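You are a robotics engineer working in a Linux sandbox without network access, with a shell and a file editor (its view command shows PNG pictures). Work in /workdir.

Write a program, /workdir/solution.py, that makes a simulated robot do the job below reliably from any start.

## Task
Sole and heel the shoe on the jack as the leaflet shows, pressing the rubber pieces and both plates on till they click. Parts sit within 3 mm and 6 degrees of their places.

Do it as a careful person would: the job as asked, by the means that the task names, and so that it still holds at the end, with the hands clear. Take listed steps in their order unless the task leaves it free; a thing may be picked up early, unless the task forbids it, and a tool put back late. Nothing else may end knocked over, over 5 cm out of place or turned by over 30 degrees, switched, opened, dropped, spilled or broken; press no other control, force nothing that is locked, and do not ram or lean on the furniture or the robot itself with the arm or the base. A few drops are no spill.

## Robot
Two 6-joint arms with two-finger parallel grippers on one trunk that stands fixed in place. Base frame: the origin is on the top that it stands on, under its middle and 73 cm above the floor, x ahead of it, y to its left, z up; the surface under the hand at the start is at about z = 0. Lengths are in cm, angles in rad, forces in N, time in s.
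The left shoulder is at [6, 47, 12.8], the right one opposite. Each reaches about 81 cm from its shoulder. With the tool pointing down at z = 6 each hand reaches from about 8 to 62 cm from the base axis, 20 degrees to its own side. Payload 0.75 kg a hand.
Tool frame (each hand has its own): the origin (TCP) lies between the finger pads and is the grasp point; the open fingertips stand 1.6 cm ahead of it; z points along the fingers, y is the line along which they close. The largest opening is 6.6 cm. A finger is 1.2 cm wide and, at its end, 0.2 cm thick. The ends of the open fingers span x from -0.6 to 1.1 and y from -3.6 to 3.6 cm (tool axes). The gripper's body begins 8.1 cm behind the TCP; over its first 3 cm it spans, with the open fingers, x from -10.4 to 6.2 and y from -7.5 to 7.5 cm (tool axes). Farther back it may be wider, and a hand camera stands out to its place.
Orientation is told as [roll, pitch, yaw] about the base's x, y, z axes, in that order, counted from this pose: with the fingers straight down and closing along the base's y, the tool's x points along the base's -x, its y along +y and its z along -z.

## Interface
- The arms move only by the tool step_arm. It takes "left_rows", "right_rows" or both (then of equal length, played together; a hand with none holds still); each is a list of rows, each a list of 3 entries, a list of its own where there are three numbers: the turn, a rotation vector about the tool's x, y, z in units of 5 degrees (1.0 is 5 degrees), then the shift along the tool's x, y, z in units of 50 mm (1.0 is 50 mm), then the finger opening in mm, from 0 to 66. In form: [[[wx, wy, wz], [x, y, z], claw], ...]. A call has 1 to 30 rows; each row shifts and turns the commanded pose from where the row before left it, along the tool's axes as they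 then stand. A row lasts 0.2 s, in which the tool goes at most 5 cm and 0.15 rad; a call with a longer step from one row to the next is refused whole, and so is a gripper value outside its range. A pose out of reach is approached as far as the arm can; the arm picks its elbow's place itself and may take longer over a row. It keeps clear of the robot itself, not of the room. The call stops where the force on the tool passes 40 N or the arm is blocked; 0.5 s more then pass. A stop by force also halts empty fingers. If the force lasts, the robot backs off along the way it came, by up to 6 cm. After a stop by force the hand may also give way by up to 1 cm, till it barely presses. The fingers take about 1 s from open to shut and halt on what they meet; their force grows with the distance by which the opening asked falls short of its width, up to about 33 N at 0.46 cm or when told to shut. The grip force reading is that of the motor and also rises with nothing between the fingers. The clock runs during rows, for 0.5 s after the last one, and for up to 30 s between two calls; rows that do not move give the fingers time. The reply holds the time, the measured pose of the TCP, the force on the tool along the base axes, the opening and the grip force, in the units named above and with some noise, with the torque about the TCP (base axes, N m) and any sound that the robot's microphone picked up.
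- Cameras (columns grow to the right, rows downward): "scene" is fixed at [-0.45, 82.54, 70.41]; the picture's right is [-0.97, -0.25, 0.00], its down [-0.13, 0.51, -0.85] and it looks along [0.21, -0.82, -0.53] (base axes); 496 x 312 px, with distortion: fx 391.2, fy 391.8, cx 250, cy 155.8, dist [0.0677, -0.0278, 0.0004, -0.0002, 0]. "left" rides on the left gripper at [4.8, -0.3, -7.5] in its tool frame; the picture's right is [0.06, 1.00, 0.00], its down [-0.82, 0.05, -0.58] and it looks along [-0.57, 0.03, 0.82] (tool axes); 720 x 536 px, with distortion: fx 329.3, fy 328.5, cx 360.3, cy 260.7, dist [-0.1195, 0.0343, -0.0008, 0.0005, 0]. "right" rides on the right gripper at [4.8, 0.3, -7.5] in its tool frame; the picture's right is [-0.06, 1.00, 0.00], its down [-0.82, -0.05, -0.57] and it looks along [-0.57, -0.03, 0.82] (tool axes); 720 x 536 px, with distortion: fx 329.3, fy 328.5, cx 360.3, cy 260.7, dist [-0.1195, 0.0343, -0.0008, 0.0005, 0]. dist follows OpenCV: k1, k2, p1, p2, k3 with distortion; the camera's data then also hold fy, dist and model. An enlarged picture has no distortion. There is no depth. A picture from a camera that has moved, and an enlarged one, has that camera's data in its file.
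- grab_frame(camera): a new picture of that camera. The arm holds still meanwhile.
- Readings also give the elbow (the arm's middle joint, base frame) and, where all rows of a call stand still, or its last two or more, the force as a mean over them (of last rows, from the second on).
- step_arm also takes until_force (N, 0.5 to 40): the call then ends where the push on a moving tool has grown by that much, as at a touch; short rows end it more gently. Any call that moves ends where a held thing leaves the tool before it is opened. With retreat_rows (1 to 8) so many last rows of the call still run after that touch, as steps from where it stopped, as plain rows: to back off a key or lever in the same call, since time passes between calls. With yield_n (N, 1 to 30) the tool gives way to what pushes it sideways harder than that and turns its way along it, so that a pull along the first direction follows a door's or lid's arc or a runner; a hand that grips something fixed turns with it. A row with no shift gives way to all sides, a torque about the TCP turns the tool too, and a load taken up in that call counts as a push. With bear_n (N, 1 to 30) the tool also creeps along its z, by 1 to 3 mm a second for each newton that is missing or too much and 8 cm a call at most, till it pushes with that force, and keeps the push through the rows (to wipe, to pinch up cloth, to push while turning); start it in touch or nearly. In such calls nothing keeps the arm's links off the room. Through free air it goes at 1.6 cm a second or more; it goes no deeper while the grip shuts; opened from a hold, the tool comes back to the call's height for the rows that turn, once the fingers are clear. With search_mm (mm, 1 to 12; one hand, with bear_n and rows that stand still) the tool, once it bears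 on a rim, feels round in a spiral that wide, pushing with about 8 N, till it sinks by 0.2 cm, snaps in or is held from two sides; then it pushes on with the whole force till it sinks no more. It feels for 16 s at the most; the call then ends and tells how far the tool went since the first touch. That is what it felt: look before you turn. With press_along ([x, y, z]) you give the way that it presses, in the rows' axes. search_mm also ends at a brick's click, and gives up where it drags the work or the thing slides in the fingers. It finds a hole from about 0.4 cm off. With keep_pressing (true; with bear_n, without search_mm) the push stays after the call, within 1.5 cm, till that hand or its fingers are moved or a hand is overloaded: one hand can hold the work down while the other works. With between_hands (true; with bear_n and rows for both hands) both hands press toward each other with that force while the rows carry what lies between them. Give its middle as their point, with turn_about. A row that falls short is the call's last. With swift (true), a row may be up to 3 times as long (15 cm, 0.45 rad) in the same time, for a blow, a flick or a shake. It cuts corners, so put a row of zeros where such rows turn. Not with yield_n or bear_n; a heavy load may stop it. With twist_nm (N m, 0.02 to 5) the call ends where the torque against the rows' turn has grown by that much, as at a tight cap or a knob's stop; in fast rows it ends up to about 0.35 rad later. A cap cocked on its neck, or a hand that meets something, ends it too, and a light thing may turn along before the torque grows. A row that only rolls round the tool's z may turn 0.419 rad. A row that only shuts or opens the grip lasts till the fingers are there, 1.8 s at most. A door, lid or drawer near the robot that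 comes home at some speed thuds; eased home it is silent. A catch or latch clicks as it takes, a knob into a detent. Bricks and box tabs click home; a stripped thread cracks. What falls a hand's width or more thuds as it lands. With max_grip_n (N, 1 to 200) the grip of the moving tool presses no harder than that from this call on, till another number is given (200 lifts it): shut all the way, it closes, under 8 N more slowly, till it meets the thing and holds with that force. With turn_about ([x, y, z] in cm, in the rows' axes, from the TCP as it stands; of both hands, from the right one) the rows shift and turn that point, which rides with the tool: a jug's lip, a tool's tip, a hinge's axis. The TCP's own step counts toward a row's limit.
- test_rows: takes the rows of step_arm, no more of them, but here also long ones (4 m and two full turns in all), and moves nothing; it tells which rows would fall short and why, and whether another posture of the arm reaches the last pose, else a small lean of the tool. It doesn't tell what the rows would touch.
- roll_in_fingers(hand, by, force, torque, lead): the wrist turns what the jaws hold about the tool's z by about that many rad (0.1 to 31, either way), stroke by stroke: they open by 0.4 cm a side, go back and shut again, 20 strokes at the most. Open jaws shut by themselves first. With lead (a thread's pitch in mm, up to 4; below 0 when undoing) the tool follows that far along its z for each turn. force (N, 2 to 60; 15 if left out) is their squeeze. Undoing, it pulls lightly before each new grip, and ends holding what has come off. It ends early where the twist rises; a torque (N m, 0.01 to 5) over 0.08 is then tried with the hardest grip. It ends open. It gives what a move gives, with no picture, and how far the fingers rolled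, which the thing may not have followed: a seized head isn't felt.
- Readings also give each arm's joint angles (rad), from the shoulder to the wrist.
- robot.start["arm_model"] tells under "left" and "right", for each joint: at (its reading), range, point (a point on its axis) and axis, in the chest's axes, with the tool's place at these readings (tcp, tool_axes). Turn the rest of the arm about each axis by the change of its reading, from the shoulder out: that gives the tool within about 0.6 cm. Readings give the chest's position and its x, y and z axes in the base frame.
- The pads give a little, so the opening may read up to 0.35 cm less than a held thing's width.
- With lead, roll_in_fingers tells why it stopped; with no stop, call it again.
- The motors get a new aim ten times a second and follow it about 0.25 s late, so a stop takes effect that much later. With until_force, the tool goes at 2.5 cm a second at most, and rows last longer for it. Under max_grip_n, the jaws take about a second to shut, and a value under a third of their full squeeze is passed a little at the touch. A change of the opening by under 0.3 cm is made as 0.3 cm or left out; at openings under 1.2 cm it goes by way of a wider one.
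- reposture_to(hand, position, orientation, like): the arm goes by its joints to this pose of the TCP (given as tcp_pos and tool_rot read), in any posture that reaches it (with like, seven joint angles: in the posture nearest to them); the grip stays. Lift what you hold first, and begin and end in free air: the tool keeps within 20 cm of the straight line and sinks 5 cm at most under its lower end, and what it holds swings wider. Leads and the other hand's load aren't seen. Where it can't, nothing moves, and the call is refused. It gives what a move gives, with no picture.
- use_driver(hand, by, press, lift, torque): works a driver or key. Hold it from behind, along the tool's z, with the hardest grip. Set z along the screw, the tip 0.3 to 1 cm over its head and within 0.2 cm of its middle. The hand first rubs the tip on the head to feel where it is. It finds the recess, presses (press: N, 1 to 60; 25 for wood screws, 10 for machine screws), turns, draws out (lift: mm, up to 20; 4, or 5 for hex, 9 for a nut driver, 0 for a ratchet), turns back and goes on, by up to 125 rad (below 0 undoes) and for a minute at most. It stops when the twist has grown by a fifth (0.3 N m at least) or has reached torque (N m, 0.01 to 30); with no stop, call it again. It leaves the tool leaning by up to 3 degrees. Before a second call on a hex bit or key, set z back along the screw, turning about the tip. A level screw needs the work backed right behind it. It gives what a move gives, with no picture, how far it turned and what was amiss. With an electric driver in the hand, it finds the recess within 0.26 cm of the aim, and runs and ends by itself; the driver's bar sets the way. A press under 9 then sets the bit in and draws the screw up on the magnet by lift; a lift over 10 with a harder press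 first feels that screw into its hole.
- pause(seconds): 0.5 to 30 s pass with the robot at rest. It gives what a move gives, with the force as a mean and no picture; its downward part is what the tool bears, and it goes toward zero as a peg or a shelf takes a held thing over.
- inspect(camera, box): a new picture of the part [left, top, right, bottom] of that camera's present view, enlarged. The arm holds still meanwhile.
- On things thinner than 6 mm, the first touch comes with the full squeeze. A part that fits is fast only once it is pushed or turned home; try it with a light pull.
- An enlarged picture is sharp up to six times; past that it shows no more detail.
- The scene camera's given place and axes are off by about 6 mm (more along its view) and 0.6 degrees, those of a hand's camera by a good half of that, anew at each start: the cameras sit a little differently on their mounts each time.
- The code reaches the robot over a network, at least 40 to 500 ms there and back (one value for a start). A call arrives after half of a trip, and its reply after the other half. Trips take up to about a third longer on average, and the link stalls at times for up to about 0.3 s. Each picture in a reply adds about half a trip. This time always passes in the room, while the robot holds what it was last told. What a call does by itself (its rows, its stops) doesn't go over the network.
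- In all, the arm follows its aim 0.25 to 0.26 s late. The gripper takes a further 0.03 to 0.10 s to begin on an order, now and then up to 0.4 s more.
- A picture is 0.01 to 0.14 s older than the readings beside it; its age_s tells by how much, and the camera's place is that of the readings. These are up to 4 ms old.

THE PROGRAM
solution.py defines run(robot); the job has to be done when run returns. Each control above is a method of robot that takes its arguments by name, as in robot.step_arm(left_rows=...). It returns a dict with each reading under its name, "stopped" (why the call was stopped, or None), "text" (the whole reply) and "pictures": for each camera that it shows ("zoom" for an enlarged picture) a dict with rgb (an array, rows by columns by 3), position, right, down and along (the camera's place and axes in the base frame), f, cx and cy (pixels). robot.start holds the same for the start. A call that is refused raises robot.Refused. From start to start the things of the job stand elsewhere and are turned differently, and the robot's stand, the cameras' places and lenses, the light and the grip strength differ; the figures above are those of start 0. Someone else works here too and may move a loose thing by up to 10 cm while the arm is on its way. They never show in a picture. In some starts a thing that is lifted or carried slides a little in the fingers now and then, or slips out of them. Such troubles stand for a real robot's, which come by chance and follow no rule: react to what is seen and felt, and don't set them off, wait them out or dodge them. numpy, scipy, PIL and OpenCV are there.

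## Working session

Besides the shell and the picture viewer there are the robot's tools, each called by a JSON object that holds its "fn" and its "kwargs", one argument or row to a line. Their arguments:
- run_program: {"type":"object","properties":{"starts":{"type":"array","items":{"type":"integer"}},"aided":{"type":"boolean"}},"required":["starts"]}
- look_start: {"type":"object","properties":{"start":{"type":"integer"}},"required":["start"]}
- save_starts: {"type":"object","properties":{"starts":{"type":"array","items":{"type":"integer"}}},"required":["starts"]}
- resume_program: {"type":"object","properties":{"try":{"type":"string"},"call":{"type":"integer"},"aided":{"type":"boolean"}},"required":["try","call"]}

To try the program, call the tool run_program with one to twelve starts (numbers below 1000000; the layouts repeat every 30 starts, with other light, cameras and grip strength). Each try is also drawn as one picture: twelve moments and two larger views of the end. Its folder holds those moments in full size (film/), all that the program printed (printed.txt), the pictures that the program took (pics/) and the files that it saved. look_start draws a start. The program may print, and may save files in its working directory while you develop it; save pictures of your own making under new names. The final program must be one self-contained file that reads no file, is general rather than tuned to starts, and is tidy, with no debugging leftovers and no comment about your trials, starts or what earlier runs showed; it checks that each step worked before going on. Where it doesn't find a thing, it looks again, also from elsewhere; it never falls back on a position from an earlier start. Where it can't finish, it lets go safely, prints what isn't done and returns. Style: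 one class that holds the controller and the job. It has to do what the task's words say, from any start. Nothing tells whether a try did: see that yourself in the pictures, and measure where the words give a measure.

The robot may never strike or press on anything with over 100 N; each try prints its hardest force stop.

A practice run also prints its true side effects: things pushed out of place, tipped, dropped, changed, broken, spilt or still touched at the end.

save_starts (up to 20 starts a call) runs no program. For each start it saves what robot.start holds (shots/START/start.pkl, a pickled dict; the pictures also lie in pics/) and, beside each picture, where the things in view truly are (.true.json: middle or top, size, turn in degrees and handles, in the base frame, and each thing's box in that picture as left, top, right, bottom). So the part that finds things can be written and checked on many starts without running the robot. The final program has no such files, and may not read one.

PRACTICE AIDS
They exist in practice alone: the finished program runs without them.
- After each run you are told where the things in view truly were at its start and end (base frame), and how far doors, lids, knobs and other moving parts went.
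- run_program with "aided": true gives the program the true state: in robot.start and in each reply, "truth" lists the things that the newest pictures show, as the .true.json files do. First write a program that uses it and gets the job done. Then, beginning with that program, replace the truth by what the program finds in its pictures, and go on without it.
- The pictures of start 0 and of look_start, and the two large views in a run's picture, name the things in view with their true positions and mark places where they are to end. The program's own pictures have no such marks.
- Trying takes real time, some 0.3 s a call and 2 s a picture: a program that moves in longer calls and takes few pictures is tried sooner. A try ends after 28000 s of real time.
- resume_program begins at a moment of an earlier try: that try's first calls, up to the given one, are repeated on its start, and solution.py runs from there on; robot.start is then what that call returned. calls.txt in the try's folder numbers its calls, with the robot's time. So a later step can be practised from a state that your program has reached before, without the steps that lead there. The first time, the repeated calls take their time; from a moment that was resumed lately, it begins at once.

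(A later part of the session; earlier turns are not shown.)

View /workdir/v/a.png

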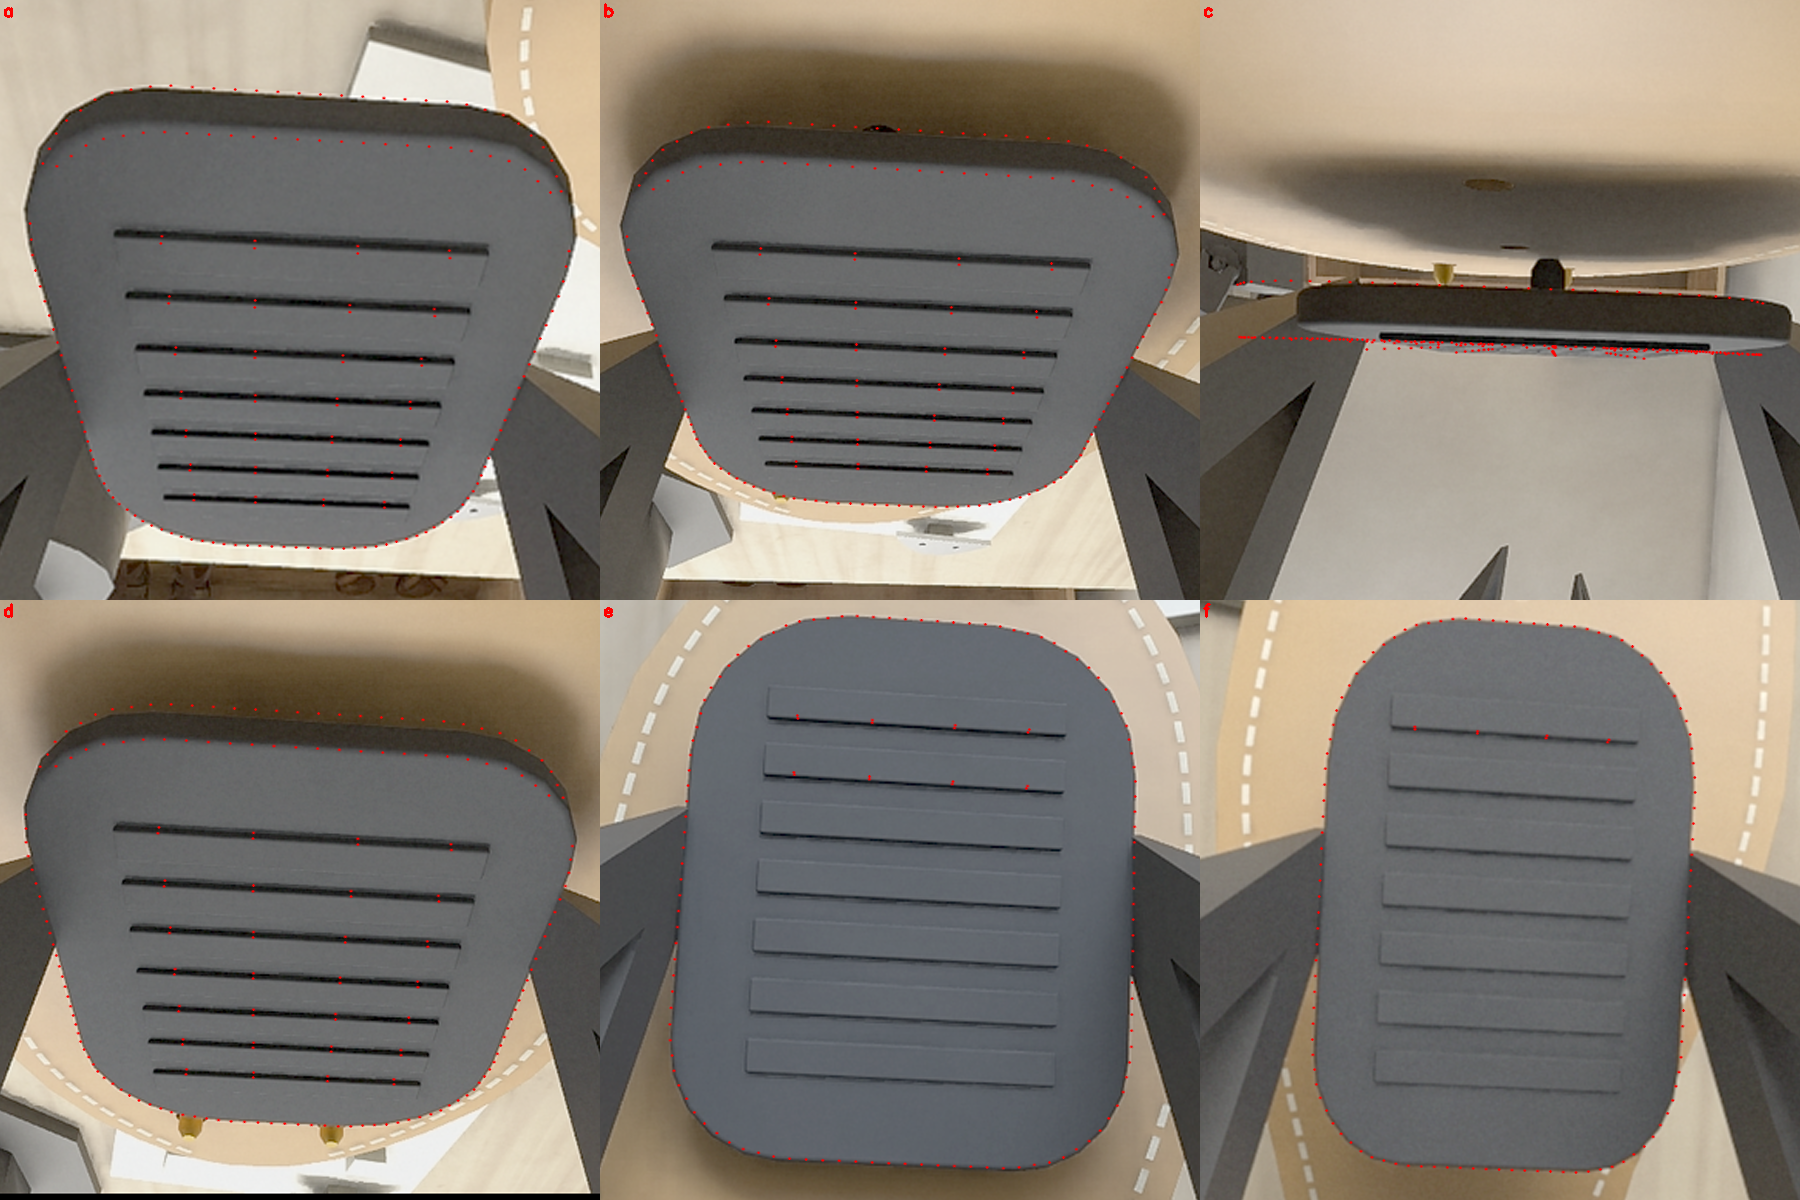

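```bash
cd /workdir; ls; wc -l src/*.py; cat src/d_control.py
```

```text
__pycache__
an10.py
an_body.py
an_droop.py
an_gap.py
an_guard.py
an_hold.py
an_probe.py
an_probe2.py
an_probe3.py
an_route.py
ba0.py
ba1.pkl
ba1.py
ba2.pkl
ba2.py
body.pkl
body2.pkl
body3.pkl
build.py
cams8.pkl
cases.pkl
ck.py
cob.py
dashes.npy
dev.py
e1.py
ed.py
edge.py
err1.py
err2.py
err3.py
fing.py
fitbody.py
fitbody2.py
fitbody3.py
fits14.pkl
fk.py
hook.py
lay.py
lay2.py
ld.py
leaf.pkl
lg.sh
mkprobe.py
mont.py
order.txt
ov.sh
parts0.py
parts1.pkl
parts1.py
parts2.py
pics
pinfit.py
plot.py
rect.pkl
rect_lea.npy
rect_rub.npy
refine.py
reload.txt
resume.txt
runs
shank.pkl
shoeviews.pkl
shots
smoke.py
sole.pkl
solution.py
src
src_v1
src_v2
src_v3
src_v4
start0
surv.pkl
sv.py
t.py
t1.py
t1.txt
t2.py
t2.txt
t3.py
t4.py
t5.py
t6.py
t7.py
tf.py
tf2.py
tf3.py
tp2.py
tplan.py
v
vis.py
wait.txt
   185 src/a_base.py
   281 src/b_shapes.py
   306 src/c_vision.py
   474 src/d_control.py
    93 src/e_job.py
   746 src/e_job2.py
    31 src/x_collect.py
    34 src/x_first.py
    33 src/x_fric.py
    15 src/x_probe.py
    21 src/x_touch.py
  2219 total

# ---------------------------------------------------------------------------- the robot at work

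ERROR_SPREAD = np.r_[[0.035] * 6, [0.005] * 3, [0.08] * 3, [0.1] * 3]
SIGHTING_SPREAD = np.r_[[0.001] * 3, [0.025] * 3]
SWAY = 0.008
DETOUR = 1.2
ASIDES = np.array(list(itertools.product(np.linspace(-0.4, 0.4, 21), repeat=2)))
TABLE = block(np.eye(4), (-60, -120, -50), (120, 120, 0))
SPOTS = [(18, 18), (40, 14), (42, 40), (22, 44), (26, -20), (26, -42),
         (30, 28), (40, -2), (13, 2), (13, -16), (36, -30), (32, 54), (10, 30), (48, 26)]


class Halt(Exception):
    """A move or a step could not be made."""


class Cobbler:
    def __init__(self, robot):
        self.robot = robot
        self.arms = [self.new_arm("left", -1), self.new_arm("right", 1)]
        self.left, self.right = self.arms
        self.shoe = shift(25, 0, SEAT_HEIGHT)
        self.layers = [Record(part=SHOE, pose=SHOE.seat)]
        self.furniture = {"shoe": [block(np.eye(4), (15, -22, 0), (35, 25, 17))],
                          "leaflet": [block(np.eye(4), (46, -60, 0), (75, 12, 27))], "boards": [], "posts": []}
        self.things = [Record(part=part, holds=holds_of(part, part.grips, part.bite), pose=None, last=None,
                              view=None, support=0.0, deeper=part.deeper, done=False) for part in LEAFLET_ORDER]
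        self.sightings, self.hints, self.screens = [], [], []
        self.clicked, self.searches = False, 0
        self.note(robot.start)

    def new_arm(self, name, side):
        """All that is known of an arm; mount is the camera's pose on its tool."""
        lens = self.robot.start["pictures"][name]
        return Record(name=name, side=side, lens=lens, mount=inv(tcp_of(self.robot.start, name) @ TIPS) @ camera_of(lens),
                      errors=np.zeros(15), aim=None, sense=np.ones(6), trim=np.zeros((2, 6)), caution=0.1,
                      opening=OPEN, held=None, table=None)

    # ------------------------------------------------------------------------ where the arms are

    def note(self, reply):
        for arm in self.arms:
            arm.q = np.delete(reply[arm.name + "_joint angles"], 2)
            arm.read = tcp_of(reply, arm.name)
            arm.gap = reply[arm.name + "_opening"]
            arm.force = np.array(reply[arm.name + "_wrist_force"])
        return self.listen(reply)

    def listen(self, reply):
        """A catch snaps as it takes and pops as it lets go."""
        for sound in re.findall("snap|click|pop", " ".join(re.findall("heard:.*", reply["text"]))):
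            self.clicked = sound != "pop"
        return reply

    @staticmethod
    def corrected(side, q, errors, read=None):
        """The tool's pose with the errors of joints, hand and foot put right."""
        tcp = forward(side, q + errors[:6])
        if read is not None:
            tcp = tcp @ inv(forward(side, q)) @ read
        return shift(*errors[12:]) @ tcp @ TIPS @ shift(*errors[9:12]) @ turn(*errors[6:9])

    def tool(self, arm):
        return self.corrected(arm.side, arm.q, arm.errors, arm.read)

    def joints_for(self, arm, tool):
        errors = arm.errors
        tcp = shift(*-errors[12:]) @ tool @ inv(TIPS @ shift(*errors[9:12]) @ turn(*errors[6:9]))
        return inverse(arm.side, tcp) - errors[:6]

    def calibrate(self):
        """Find the arms' errors and the shoe's place from all sightings of the shoe."""
        def misses(values):
            shoe = shift(*values[30:33]) @ turn(z=values[33])
            errors = dict(zip((-1, 1), values[:30].reshape(2, 15)))
            return np.concatenate([
                twist_between(self.corrected(s.side, s.q, errors[s.side], s.read) @ s.shoe, shoe, shoe[:3, 3])
                for s in self.sightings])

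        trust = block_diag(*(inv(sighting.doubt) for sighting in self.sightings))
        values = np.r_[self.left.errors, self.right.errors, self.shoe[:3, 3], turn_of(self.shoe)[2]]
        usual = np.r_[np.zeros(30), values[30:32], SEAT_HEIGHT, values[33]]
        prior = np.diag(1 / np.r_[ERROR_SPREAD, ERROR_SPREAD, 10, 10, 0.15, 1] ** 2)
        for _ in range(2):
            miss = misses(values)
            rows = np.array([(misses(values + 1e-3 * step) - miss) / 1e-3 for step in np.eye(34)]).T
            values += np.linalg.solve(rows.T @ trust @ rows + prior, prior @ (usual - values) - rows.T @ trust @ miss)
        self.shoe = shift(*values[30:33]) @ turn(z=values[33])
        self.left.errors, self.right.errors = values[:30].reshape(2, 15)
        self.say("calibrate", np.abs(misses(values).reshape(-1, 6)).max(axis=0))

    # ------------------------------------------------------------------------ keeping clear

    def blocks(self, arm, but=None):
        """Everything that this arm must keep off, but for one thing."""
        other = self.other(arm)
        upper, fore, tcp = links(other.side, other.q + other.errors[:6])
        found = [TABLE, block(upper, (-4, -5, 0), (7, 5, 33)), block(fore, (-4, -5, 0), (4, 5, 33)),
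                 block(tcp, (-12, -8, -23), (7, 8, 2))]
        return found + self.standing(but)

    def standing(self, but=None):
        """What stands and lies on the table."""
        found = [block(np.eye(4), (-20, -5.5, 0), (5.5, 5.5, 80))]
        for side in (-1, 1):
            foot = shift(*shoulder(side)[:2])
            found += [block(foot, (-20, -9.5, 0), (9.5, 9.5, 2)), block(foot, (-6, -6, 0), (6, 6, 16))]
        for more in self.furniture.values():
            found += more
        for thing in self.things:
            if thing.pose is not None and thing is not but:
                found += blocks_of(thing.part, thing.pose)
        return found

    def other(self, arm):
        return self.left if arm is self.right else self.right

    def clearance(self, arm, q, blocks, opening=None, held=None, slack=0.0):
        """The least distance between the arm, with what it holds, and these blocks or itself.

        The fingers and the held part may come nearer than the rest by slack.
        """
        upper, fore, _ = links(arm.side, q + arm.errors[:6])
        points = [BODY_BALLS[:, :3], both_fingers(FINGER_POINTS, arm.gap if opening is None else opening)]
        if held is not None:
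            points.append(carry(held.pose, held.part.rim[::6]))
        points = carry(self.corrected(arm.side, q, arm.errors), np.vstack(points))
        room = gaps(blocks + [block(upper, (-2.5, -3.5, 0), (2.5, 3.5, 30))], points)
        room = np.minimum(room, tower_gaps(arm.side, points)) + slack
        room[:len(BODY_BALLS)] -= BODY_BALLS[:, 3] + slack
        limbs = gaps(blocks, np.vstack([carry(upper, ARM_BALLS[0]), carry(fore, ARM_BALLS[1])])) - ARM_RADIUS
        return min(room.min(), limbs.min(), guard_gap(arm.side, q) - arm.caution)

    def way_out(self, arm, q, blocks):
        """Nothing where the hand can rise freely from these joint angles, else a point beside them where it can."""
        tool = self.corrected(arm.side, q, arm.errors)

        def room(x, y):
            moves = [shift(x * k, y * k, 0.5) for k in (0.5, 1)] + [shift(x, y, z) for z in (4, 8, 12)]
            way = np.clip(self.joints_for(arm, moves @ tool), LOWEST, HIGHEST)
            return min([2.0] + [self.clearance(arm, via, blocks, held=arm.held) for via in way]) - 0.05 * np.hypot(x, y)

        if tool[2, 3] > SEAT_HEIGHT - 3 or room(0, 0) > 0.5:
            return []
        asides = [(reach * np.cos(way), reach * np.sin(way)) for reach in (0, 4, 8) for way in np.arange(8) * np.pi / 4]
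        return [self.joints_for(arm, shift(*max(asides, key=lambda aside: room(*aside)), 0.5) @ tool)]

    def route(self, arm, goal):
        """A short way to these joint angles, over raised points where need be."""
        blocks = self.blocks(arm)
        places = [self.corrected(arm.side, q, arm.errors)[:3, 3] for q in (arm.q, goal)]
        rooms = [self.clearance(arm, q, blocks, held=arm.held) for q in (arm.q, goal)]

        def raised(q, height):
            tool = self.corrected(arm.side, q, arm.errors)
            inward = unit((shoulder(arm.side) - tool[:3, 3]) * [1, 1, 0]) * (norm(tool[:3, 3] - shoulder(arm.side)) > 45)
            via = self.joints_for(arm, shift(*0.3 * max(height - 4, 0) * inward + [0, 0, height]) @ tool)
            via[[3, 5]] = np.where(np.abs(via - q) > 2, q, via)[[3, 5]]
            return np.clip(via, LOWEST, HIGHEST)

        def length(way):
            return sum(norm((b - a) * [40, 40, 25, 15, 20, 15]) for a, b in zip(way, way[1:]))

        @functools.cache
        def shortfall(start, end):
            """How much room is lacking on one leg; the need for it grows with the distance from both ends."""
            worst = 0.0
            for q in np.linspace(start, end, int(length(np.array([start, end])) / 2.5) + 2)[1:]:
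                place = self.corrected(arm.side, q, arm.errors)[:3, 3]
                need = min([2.5] + [room - 0.3 + 0.2 * norm(place - tip) for room, tip in zip(rooms, places)])
                worst = max(worst, need - self.clearance(arm, q, blocks, held=arm.held))
                if worst >= least:
                    break
            return worst

        def climbs(q):
            foot = [q] + self.way_out(arm, q, blocks)
            return [[q]] + [foot + [raised(foot[-1], height)] for height in (3, 7, 13, 20, 27)]

        def overhead(waist, roll):
            return np.r_[waist, -0.45, 1.45, 0, 1.7, roll]

        middle = (arm.q + goal) / 2
        crossings = [[], [overhead(middle[0], middle[5])]]
        crossings += [[overhead(waist, arm.q[5]), overhead(waist, goal[5])] for waist in (middle[0], middle[0] / 2, 0)]
        ways = [up + over + down[::-1] for up, down, over in itertools.product(climbs(arm.q), climbs(goal), crossings)]
        best, least = None, 2.0
        for way in sorted(ways, key=length):
            legs = list(zip(map(tuple, way), map(tuple, way[1:])))
            if all(shortfall(*leg) < least for leg in legs):
                best, least = way, max(shortfall(*leg) for leg in legs)
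            if least == 0:
                break
        self.say("      route", len(best or []), "%.2f" % least)
        if best is None:
            raise Halt(f"the {arm.name} arm has no free way")
        return best[1:]

    # ------------------------------------------------------------------------ moving

    def send(self, arm, rows, **options):
        """Play rows of (step, opening); false if they are stopped, after which the command is unknown."""
        rows = [[(turn_of(step) / np.radians(5)).tolist(), (step[:3, 3] / 5).tolist(), float(10 * opening)]
                for step, opening in rows]
        for first in range(0, len(rows), 30):
            try:
                reply = self.note(self.robot.step_arm(**{arm.name + "_rows": rows[first:first + 30]}, **options))
                stopped = reply["stopped"] or "out of reach" in reply["text"]
                arm.caution += 0.4 * ("robot's body" in reply["text"])
            except self.robot.Refused as refusal:
                stopped = str(refusal)
            if stopped:
                arm.aim = None
            if arm.held is not None and ("left the tool" in str(stopped) or arm.gap < max(arm.held.gap - 0.8, 0.1)):
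                raise Halt(f"the {self.lose(arm).part.name} has slipped out")
            if stopped:
                return False
        return True

    def lose(self, arm):
        """The held thing is out of the fingers, somewhere under where it was."""
        held, arm.held = arm.held, None
        held.thing.last = self.tool(arm) @ held.pose
        return held.thing

    def follow(self, arm, path, pace=4.0, sway=0.0, rest=0, learn=True):
        """Go through joint angles, with each joint commanded as far ahead as its friction needs.

        A slight sway about the tool's axis carries small moves through the dead band of the arm's own
        control. What a joint still trails by is learnt for the next move, unless the hand may be in touch.
        """
        known = arm.aim is not None
        q, aim, poses = arm.q, arm.aim if known else arm.q, []
        for goal in path:
            arm.sense = np.where(np.abs(goal - q) > [0.0008, 0.002, 0.002, 0.0008, 0.0008, 0.0008], np.sign(goal - q), arm.sense)
            q, start = goal, aim
            aim = goal + lead(arm.side, goal, arm.sense) + np.where(arm.sense > 0, *arm.trim)
            for count in itertools.count(max(1, int(np.abs(aim - start).max() / 0.3))):
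                leg = [forward(arm.side, between) for between in np.linspace(start, aim, count + 1)]
                steps = [inv(a) @ b for a, b in zip(leg, leg[1:])]
                if all(norm(step[:3, 3]) <= pace and norm(turn_of(step)) <= 0.125 for step in steps):
                    break
            poses += leg[1:] if poses else leg
        poses += poses[-1:] * rest
        for k in range(1, len(poses) - 1):
            poses[k] = poses[k] @ turn(z=sway * (-1) ** (len(poses) - k + 1))
        arm.aim = aim if known else None
        if not self.send(arm, [(inv(a) @ b, arm.opening) for a, b in zip(poses, poses[1:])]):
            return False
        if known and learn:
            branch = np.array([arm.sense > 0, arm.sense < 0]) | [True, False, False, True, True, True]
            arm.trim = np.clip(arm.trim + 0.7 * branch * (q - arm.q), -0.015, 0.015)
        return True

    def take_command(self, arm):
        """Give the arm a known command where it stands, in free air."""
        aim = arm.q + lead(arm.side, arm.q, arm.sense)
        tcp = forward(arm.side, aim)
        try:
            self.note(self.robot.reposture_to(
                hand=arm.name, position=tcp[:3, 3].tolist(), like=np.insert(aim, 2, 0.0).tolist(),
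                orientation=Rotation.from_matrix((tcp @ DOWN)[:3, :3]).as_euler("xyz").tolist()))
            arm.aim, arm.trim = aim, np.zeros((2, 6))
        except self.robot.Refused:
            arm.aim = None

    def travel(self, arm, goal):
        if arm.aim is None:
            self.take_command(arm)
        if not self.follow(arm, self.route(arm, goal), rest=1):
            raise Halt(f"the {arm.name} arm was stopped on its way")

    def park(self, arm):
        rest = np.r_[0.0, -0.45, 1.6, 0.0, 1.85, arm.q[5]]
        if np.abs(rest - arm.q).max() > 0.15:
            self.travel(arm, rest)

    def glide(self, arm, goal, pace=1.0, **options):
        """Move the tool along a straight line."""
        start = self.tool(arm)
        way = twist_between(start, goal, start[:3, 3])
        offset = arm.q - self.joints_for(arm, start)
        count = int(norm(way[3:]) / 1.5 + norm(way[:3]) / 0.15) + 1
        path = [self.joints_for(arm, twisted(start, way * (k + 1) / count, start[:3, 3])) + offset for k in range(count)]
        if np.abs(np.diff([arm.q] + path, axis=0)).max() > 0.8:
            raise Halt(f"the {arm.name} wrist is at its limit")
        return self.follow(arm, path, pace, **options)

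    def settle(self, arm, goal, pivot, tolerance, tries=8):
        """Correct the tool in small steps until its miss about pivot is within tolerance (a twist)."""
        for attempt in range(tries + 1):
            miss = twist_between(self.tool(arm), goal, pivot) / tolerance
            self.say("      settle", miss * tolerance, arm.sense)
            if np.abs(miss).max() < 1 or attempt == tries:
                return np.abs(miss).max()
            here = self.corrected(arm.side, arm.q, arm.errors)
            rows = np.array([twist_between(here, self.corrected(arm.side, arm.q + 1e-3 * step, arm.errors), pivot)
                             for step in np.eye(6)]).T * 1e3 / np.array(tolerance)[:, None]
            rows, wanted = np.vstack([rows, np.diag([90, 90, 40, 25, 25, 15])]), np.r_[miss, np.zeros(6)]
            for kept in ([1, 2], [1], []):
                # The shoulder and the elbow have much play, so they are reversed only where nothing else helps.
                onward = np.isin(np.arange(6), kept) * arm.sense
                step = lsq_linear(rows, wanted, (np.where(onward > 0, 0, -1), np.where(onward < 0, 0, 1))).x
                if np.abs(miss - rows[:6] @ step).max() < 0.8:
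                    break
            if not self.follow(arm, [arm.q + step], sway=SWAY, rest=2):
                raise Halt(f"the {arm.name} hand met something")

    def lower(self, arm, goal, insist=False):
        """Go gently down to a pose, or as far as the way is free; gives how far short the tool stays."""
        trim = arm.trim
        for _ in range(1 + insist):
            before = self.tool(arm)[2, 3] - goal[2, 3]
            self.glide(arm, goal, max(0.3, before / 6), sway=SWAY, rest=1, learn=False)
            short = self.tool(arm)[2, 3] - goal[2, 3]
            self.say("      lower", twist_between(self.tool(arm), goal, goal[:3, 3]), arm.force)
            if not 0.1 < short < 0.35:
                break
            arm.trim = trim + [[0, 0.003, 0, 0, 0, 0], [0] * 6]
        arm.trim = trim
        return short

    def give(self, arm):
        """How far the command must lie under what the hand touches for it to press with 10 N."""
        return 0.1 + 0.4 * (norm((self.tool(arm)[:3, 3] - shoulder(arm.side))[:2]) / 50) ** 2

    def feel(self, arm, tool):
        """Lower the hand till it lightly touches what is at about this pose; gives how much higher that is."""
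        depth = 0.2 + 0.6 * self.give(arm)
        return self.lower(arm, shift(z=-depth) @ tool) - depth

    def relax(self, arm):
        """Command the hand to where it is, so that it no longer pushes."""
        self.follow(arm, [arm.q], learn=False)

    def grip(self, arm, opening, **options):
        arm.opening = float(np.clip(opening, 0, OPEN))
        if abs(arm.opening - arm.gap) > 0.1 or options:
            self.send(arm, [(np.eye(4), arm.opening)], **options)

    # ------------------------------------------------------------------------ looking

    def photo(self, arm, around=None, bare=False):
        """A picture by the hand's camera, enlarged to some points if they are given."""
        height, width = arm.lens["rgb"].shape[:2]
        box = [0, 0, width, height]
        if around is not None:
            local = carry(inv(self.tool(arm) @ arm.mount), around)
            ray = np.clip(local[:, :2] / np.maximum(local[:, 2:], 0.5), -1.3, 1.3)
            square = np.square(ray).sum(axis=1, keepdims=True)
            ray *= 1 + arm.lens["dist"][0] * square + arm.lens["dist"][1] * square**2
            place = np.clip(ray * arm.lens["f"] + [arm.lens["cx"], arm.lens["cy"]], 0, box[2:])
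            half = np.array(box[2:]) / 2 * np.clip(((np.ptp(place, axis=0) + 40) / box[2:]).max(), 0.25, 1.0)
            middle = np.clip((place.min(axis=0) + place.max(axis=0)) / 2, half, box[2:] - half)
            box = [int(round(value)) for value in np.r_[middle - half, middle + half]]
        picture = self.listen(self.robot.inspect(camera=arm.name, box=box))["pictures"]["zoom"]
        tool = self.tool(arm)
        view = Record(arm=arm, q=arm.q, read=arm.read, tool=tool, pose=tool @ arm.mount, f=picture["f"],
                      centre=np.array([picture["cx"], picture["cy"]]), faint=2.0, table=arm.table,
                      shade=0.2 if around is None else 1.0,
                      image=cv2.GaussianBlur(picture["rgb"].astype(np.float32), (0, 0), 0.7),
                      hidden=np.zeros(picture["rgb"].shape[:2], np.uint8))
        if not bare:
            self.hide_fingers(view)
        return view

    def imagine(self, arm, tool):
        """What the camera would have in sight with the tool at this pose."""
        view = Record(arm=arm, tool=tool, pose=tool @ arm.mount, f=0.9 * arm.lens["f"],
                      centre=np.array([arm.lens["cx"], arm.lens["cy"]]),
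                      hidden=np.zeros(arm.lens["rgb"].shape[:2], np.uint8))
        self.hide_fingers(view)
        if arm.held is not None:
            hide_part(view, arm.held.part, tool @ arm.held.pose)
        return view

    @staticmethod
    def hide_fingers(view):
        for hull in both_fingers(FINGER_HULL, view.arm.gap).reshape(2, -1, 3):
            corners = project(view, carry(view.tool, hull)).astype(np.float32)
            hide(view, cv2.convexHull(corners)[:, 0], 3 + view.f / 120)
        height, width = view.hidden.shape
        cv2.rectangle(view.hidden, (0, 0), (width - 1, height - 1), 255, 8)

    def vantage(self, arm, target, distance, headings=None, aslant=0.0):
        """Joint angles from which the camera sees a point, nearly from above and without much travel."""
        blocks = self.blocks(arm)
        ray = arm.mount[:3, :3] @ unit(np.array([0, -0.35, 1]))
        options = []
        for yaw in np.arange(12) * np.pi / 6 if headings is None else headings:
            for pitch, roll in itertools.product(np.arange(-0.75, 0.8, 0.25), (0, -0.3, 0.3, -0.6, 0.6)):
                tool = turn(z=yaw) @ turn(y=pitch) @ turn(x=roll) @ DOWN
                sight = tool[:3, :3] @ ray
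                tool[:3, 3] = target - distance * sight - tool[:3, :3] @ arm.mount[:3, 3]
                q = self.joints_for(arm, tool)
                if in_range(q, 0.05):
                    options.append((3 * (np.arccos(-sight[2]) - aslant) ** 2 + 0.08 * norm(q - arm.q), q, sight))
        for _, q, sight in sorted(options, key=lambda option: option[0]):
            line = target - np.outer(np.arange(4, distance, 1.5), sight)
            if self.clearance(arm, q, blocks) > 2.0 and gaps(blocks, line).min() > 0.5:
                return q
        return None

    def mount_camera(self, arm):
        """Measure how the camera sits on the hand, by the fingers in its picture."""
        view = self.photo(arm, bare=True)
        fingers = find_fingers(view, view.tool, arm.gap)
        if fingers.support > 0.6:
            arm.mount = inv(fingers.pose) @ view.pose
            view.pose = view.tool @ arm.mount
        self.hide_fingers(view)
        return view, fingers.support > 0.6

    def seek_shoe(self, view, half, yaws):
        """Search a picture for the bare shoe, and calibrate the arms with it; false if it is not there."""
        guesses = [pose for height in (0, -1.5, 1.5)
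                   for pose in sweep(view, SHOE, [shift(z=height) @ self.shoe @ SHOE.seat], half, yaws, 2)]
        spread = [0.06] * 3 + [2.0] * 3
        fits = [fit(view, SHOE, guess, spread, 1.2) for guess in guesses]
        best = fit(view, SHOE, max(fits, key=lambda result: result.support * result.seen).pose, spread, 0.5)
        if best.support < 0.6 or best.seen < 0.4:
            return False
        shoe = best.pose @ inv(SHOE.seat)
        doubt = inv(best.information / 4 + np.diag([100, 100, 100, 0.1, 0.1, 0.1])) + np.diag(SIGHTING_SPREAD**2)
        self.sightings.append(Record(side=view.arm.side, q=view.q, read=view.read, shoe=inv(view.tool) @ shoe, doubt=doubt))
        if len(self.sightings) == 1:
            self.shoe = upright(shoe)
        self.calibrate()
        return True

    def find_shoe(self):
        for arm in self.arms:
            self.grip(arm, OPEN)
            self.park(arm)
        for arm, y in ((self.right, 0), (self.left, 6), (self.right, -10), (self.left, 15)):
            q = self.vantage(arm, np.array([25.0, y, 17.5]), 28, (0, np.pi), 0.2)
            if q is not None:
                self.travel(arm, q)
                view, _ = self.mount_camera(arm)
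                self.shoe = shift(25, y, SEAT_HEIGHT)
                if self.seek_shoe(view, (14, 18), np.arange(0, 2 * np.pi, np.pi / 40)):
                    return
                self.park(arm)
        raise Halt("the shoe was not found")

    def learn_arms(self):
        """Let each arm look at the shoe from all round."""
        for arm in self.arms[::-1]:
            self.park(self.other(arm))
            mounted, before = False, len(self.sightings)
            for k in (0, 1, 2, 3, 0.5, 2.5):
                if k % 1 and len(self.sightings) >= before + 3:
                    break
                self.furniture["shoe"] = self.shoe_blocks()
                target = carry(self.shoe, (-5 * np.cos(k * np.pi / 2), 0, 1.5))
                heading = turn_of(self.shoe)[2] + k * np.pi / 2
                q = self.vantage(arm, target, 21, (heading - 0.2, heading, heading + 0.2))
                if q is None:
                    continue
                self.travel(arm, q)
                view, mounted = (self.photo(arm), True) if mounted else self.mount_camera(arm)
                if mounted:
                    self.seek_shoe(view, (4, 4), np.arange(-0.16, 0.17, 0.04))
            if len(self.sightings) < before + 2:
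                raise Halt(f"the {arm.name} hand could not see the shoe")
        self.furniture["shoe"] = self.shoe_blocks()

    def shoe_blocks(self):
        found = [block(self.shoe, (-12.6, -4.7, -SEAT_HEIGHT), (12.6, 4.7, 1.5 - SEAT_HEIGHT)),
                 block(self.shoe, (-11, -3, -SEAT_HEIGHT), (11, 3, -3))] + blocks_of(SHOE, self.shoe @ SHOE.seat, 7.5)
        for pins, top in ((HEEL_PINS, HEEL_PIN_TOP), (TOE_PINS, TOE_PIN_TOP)):
            found.append(block(self.shoe, (*np.min(pins, axis=0) - PIN_RADIUS, 0), (*np.max(pins, axis=0) + PIN_RADIUS, top)))
        return found
```

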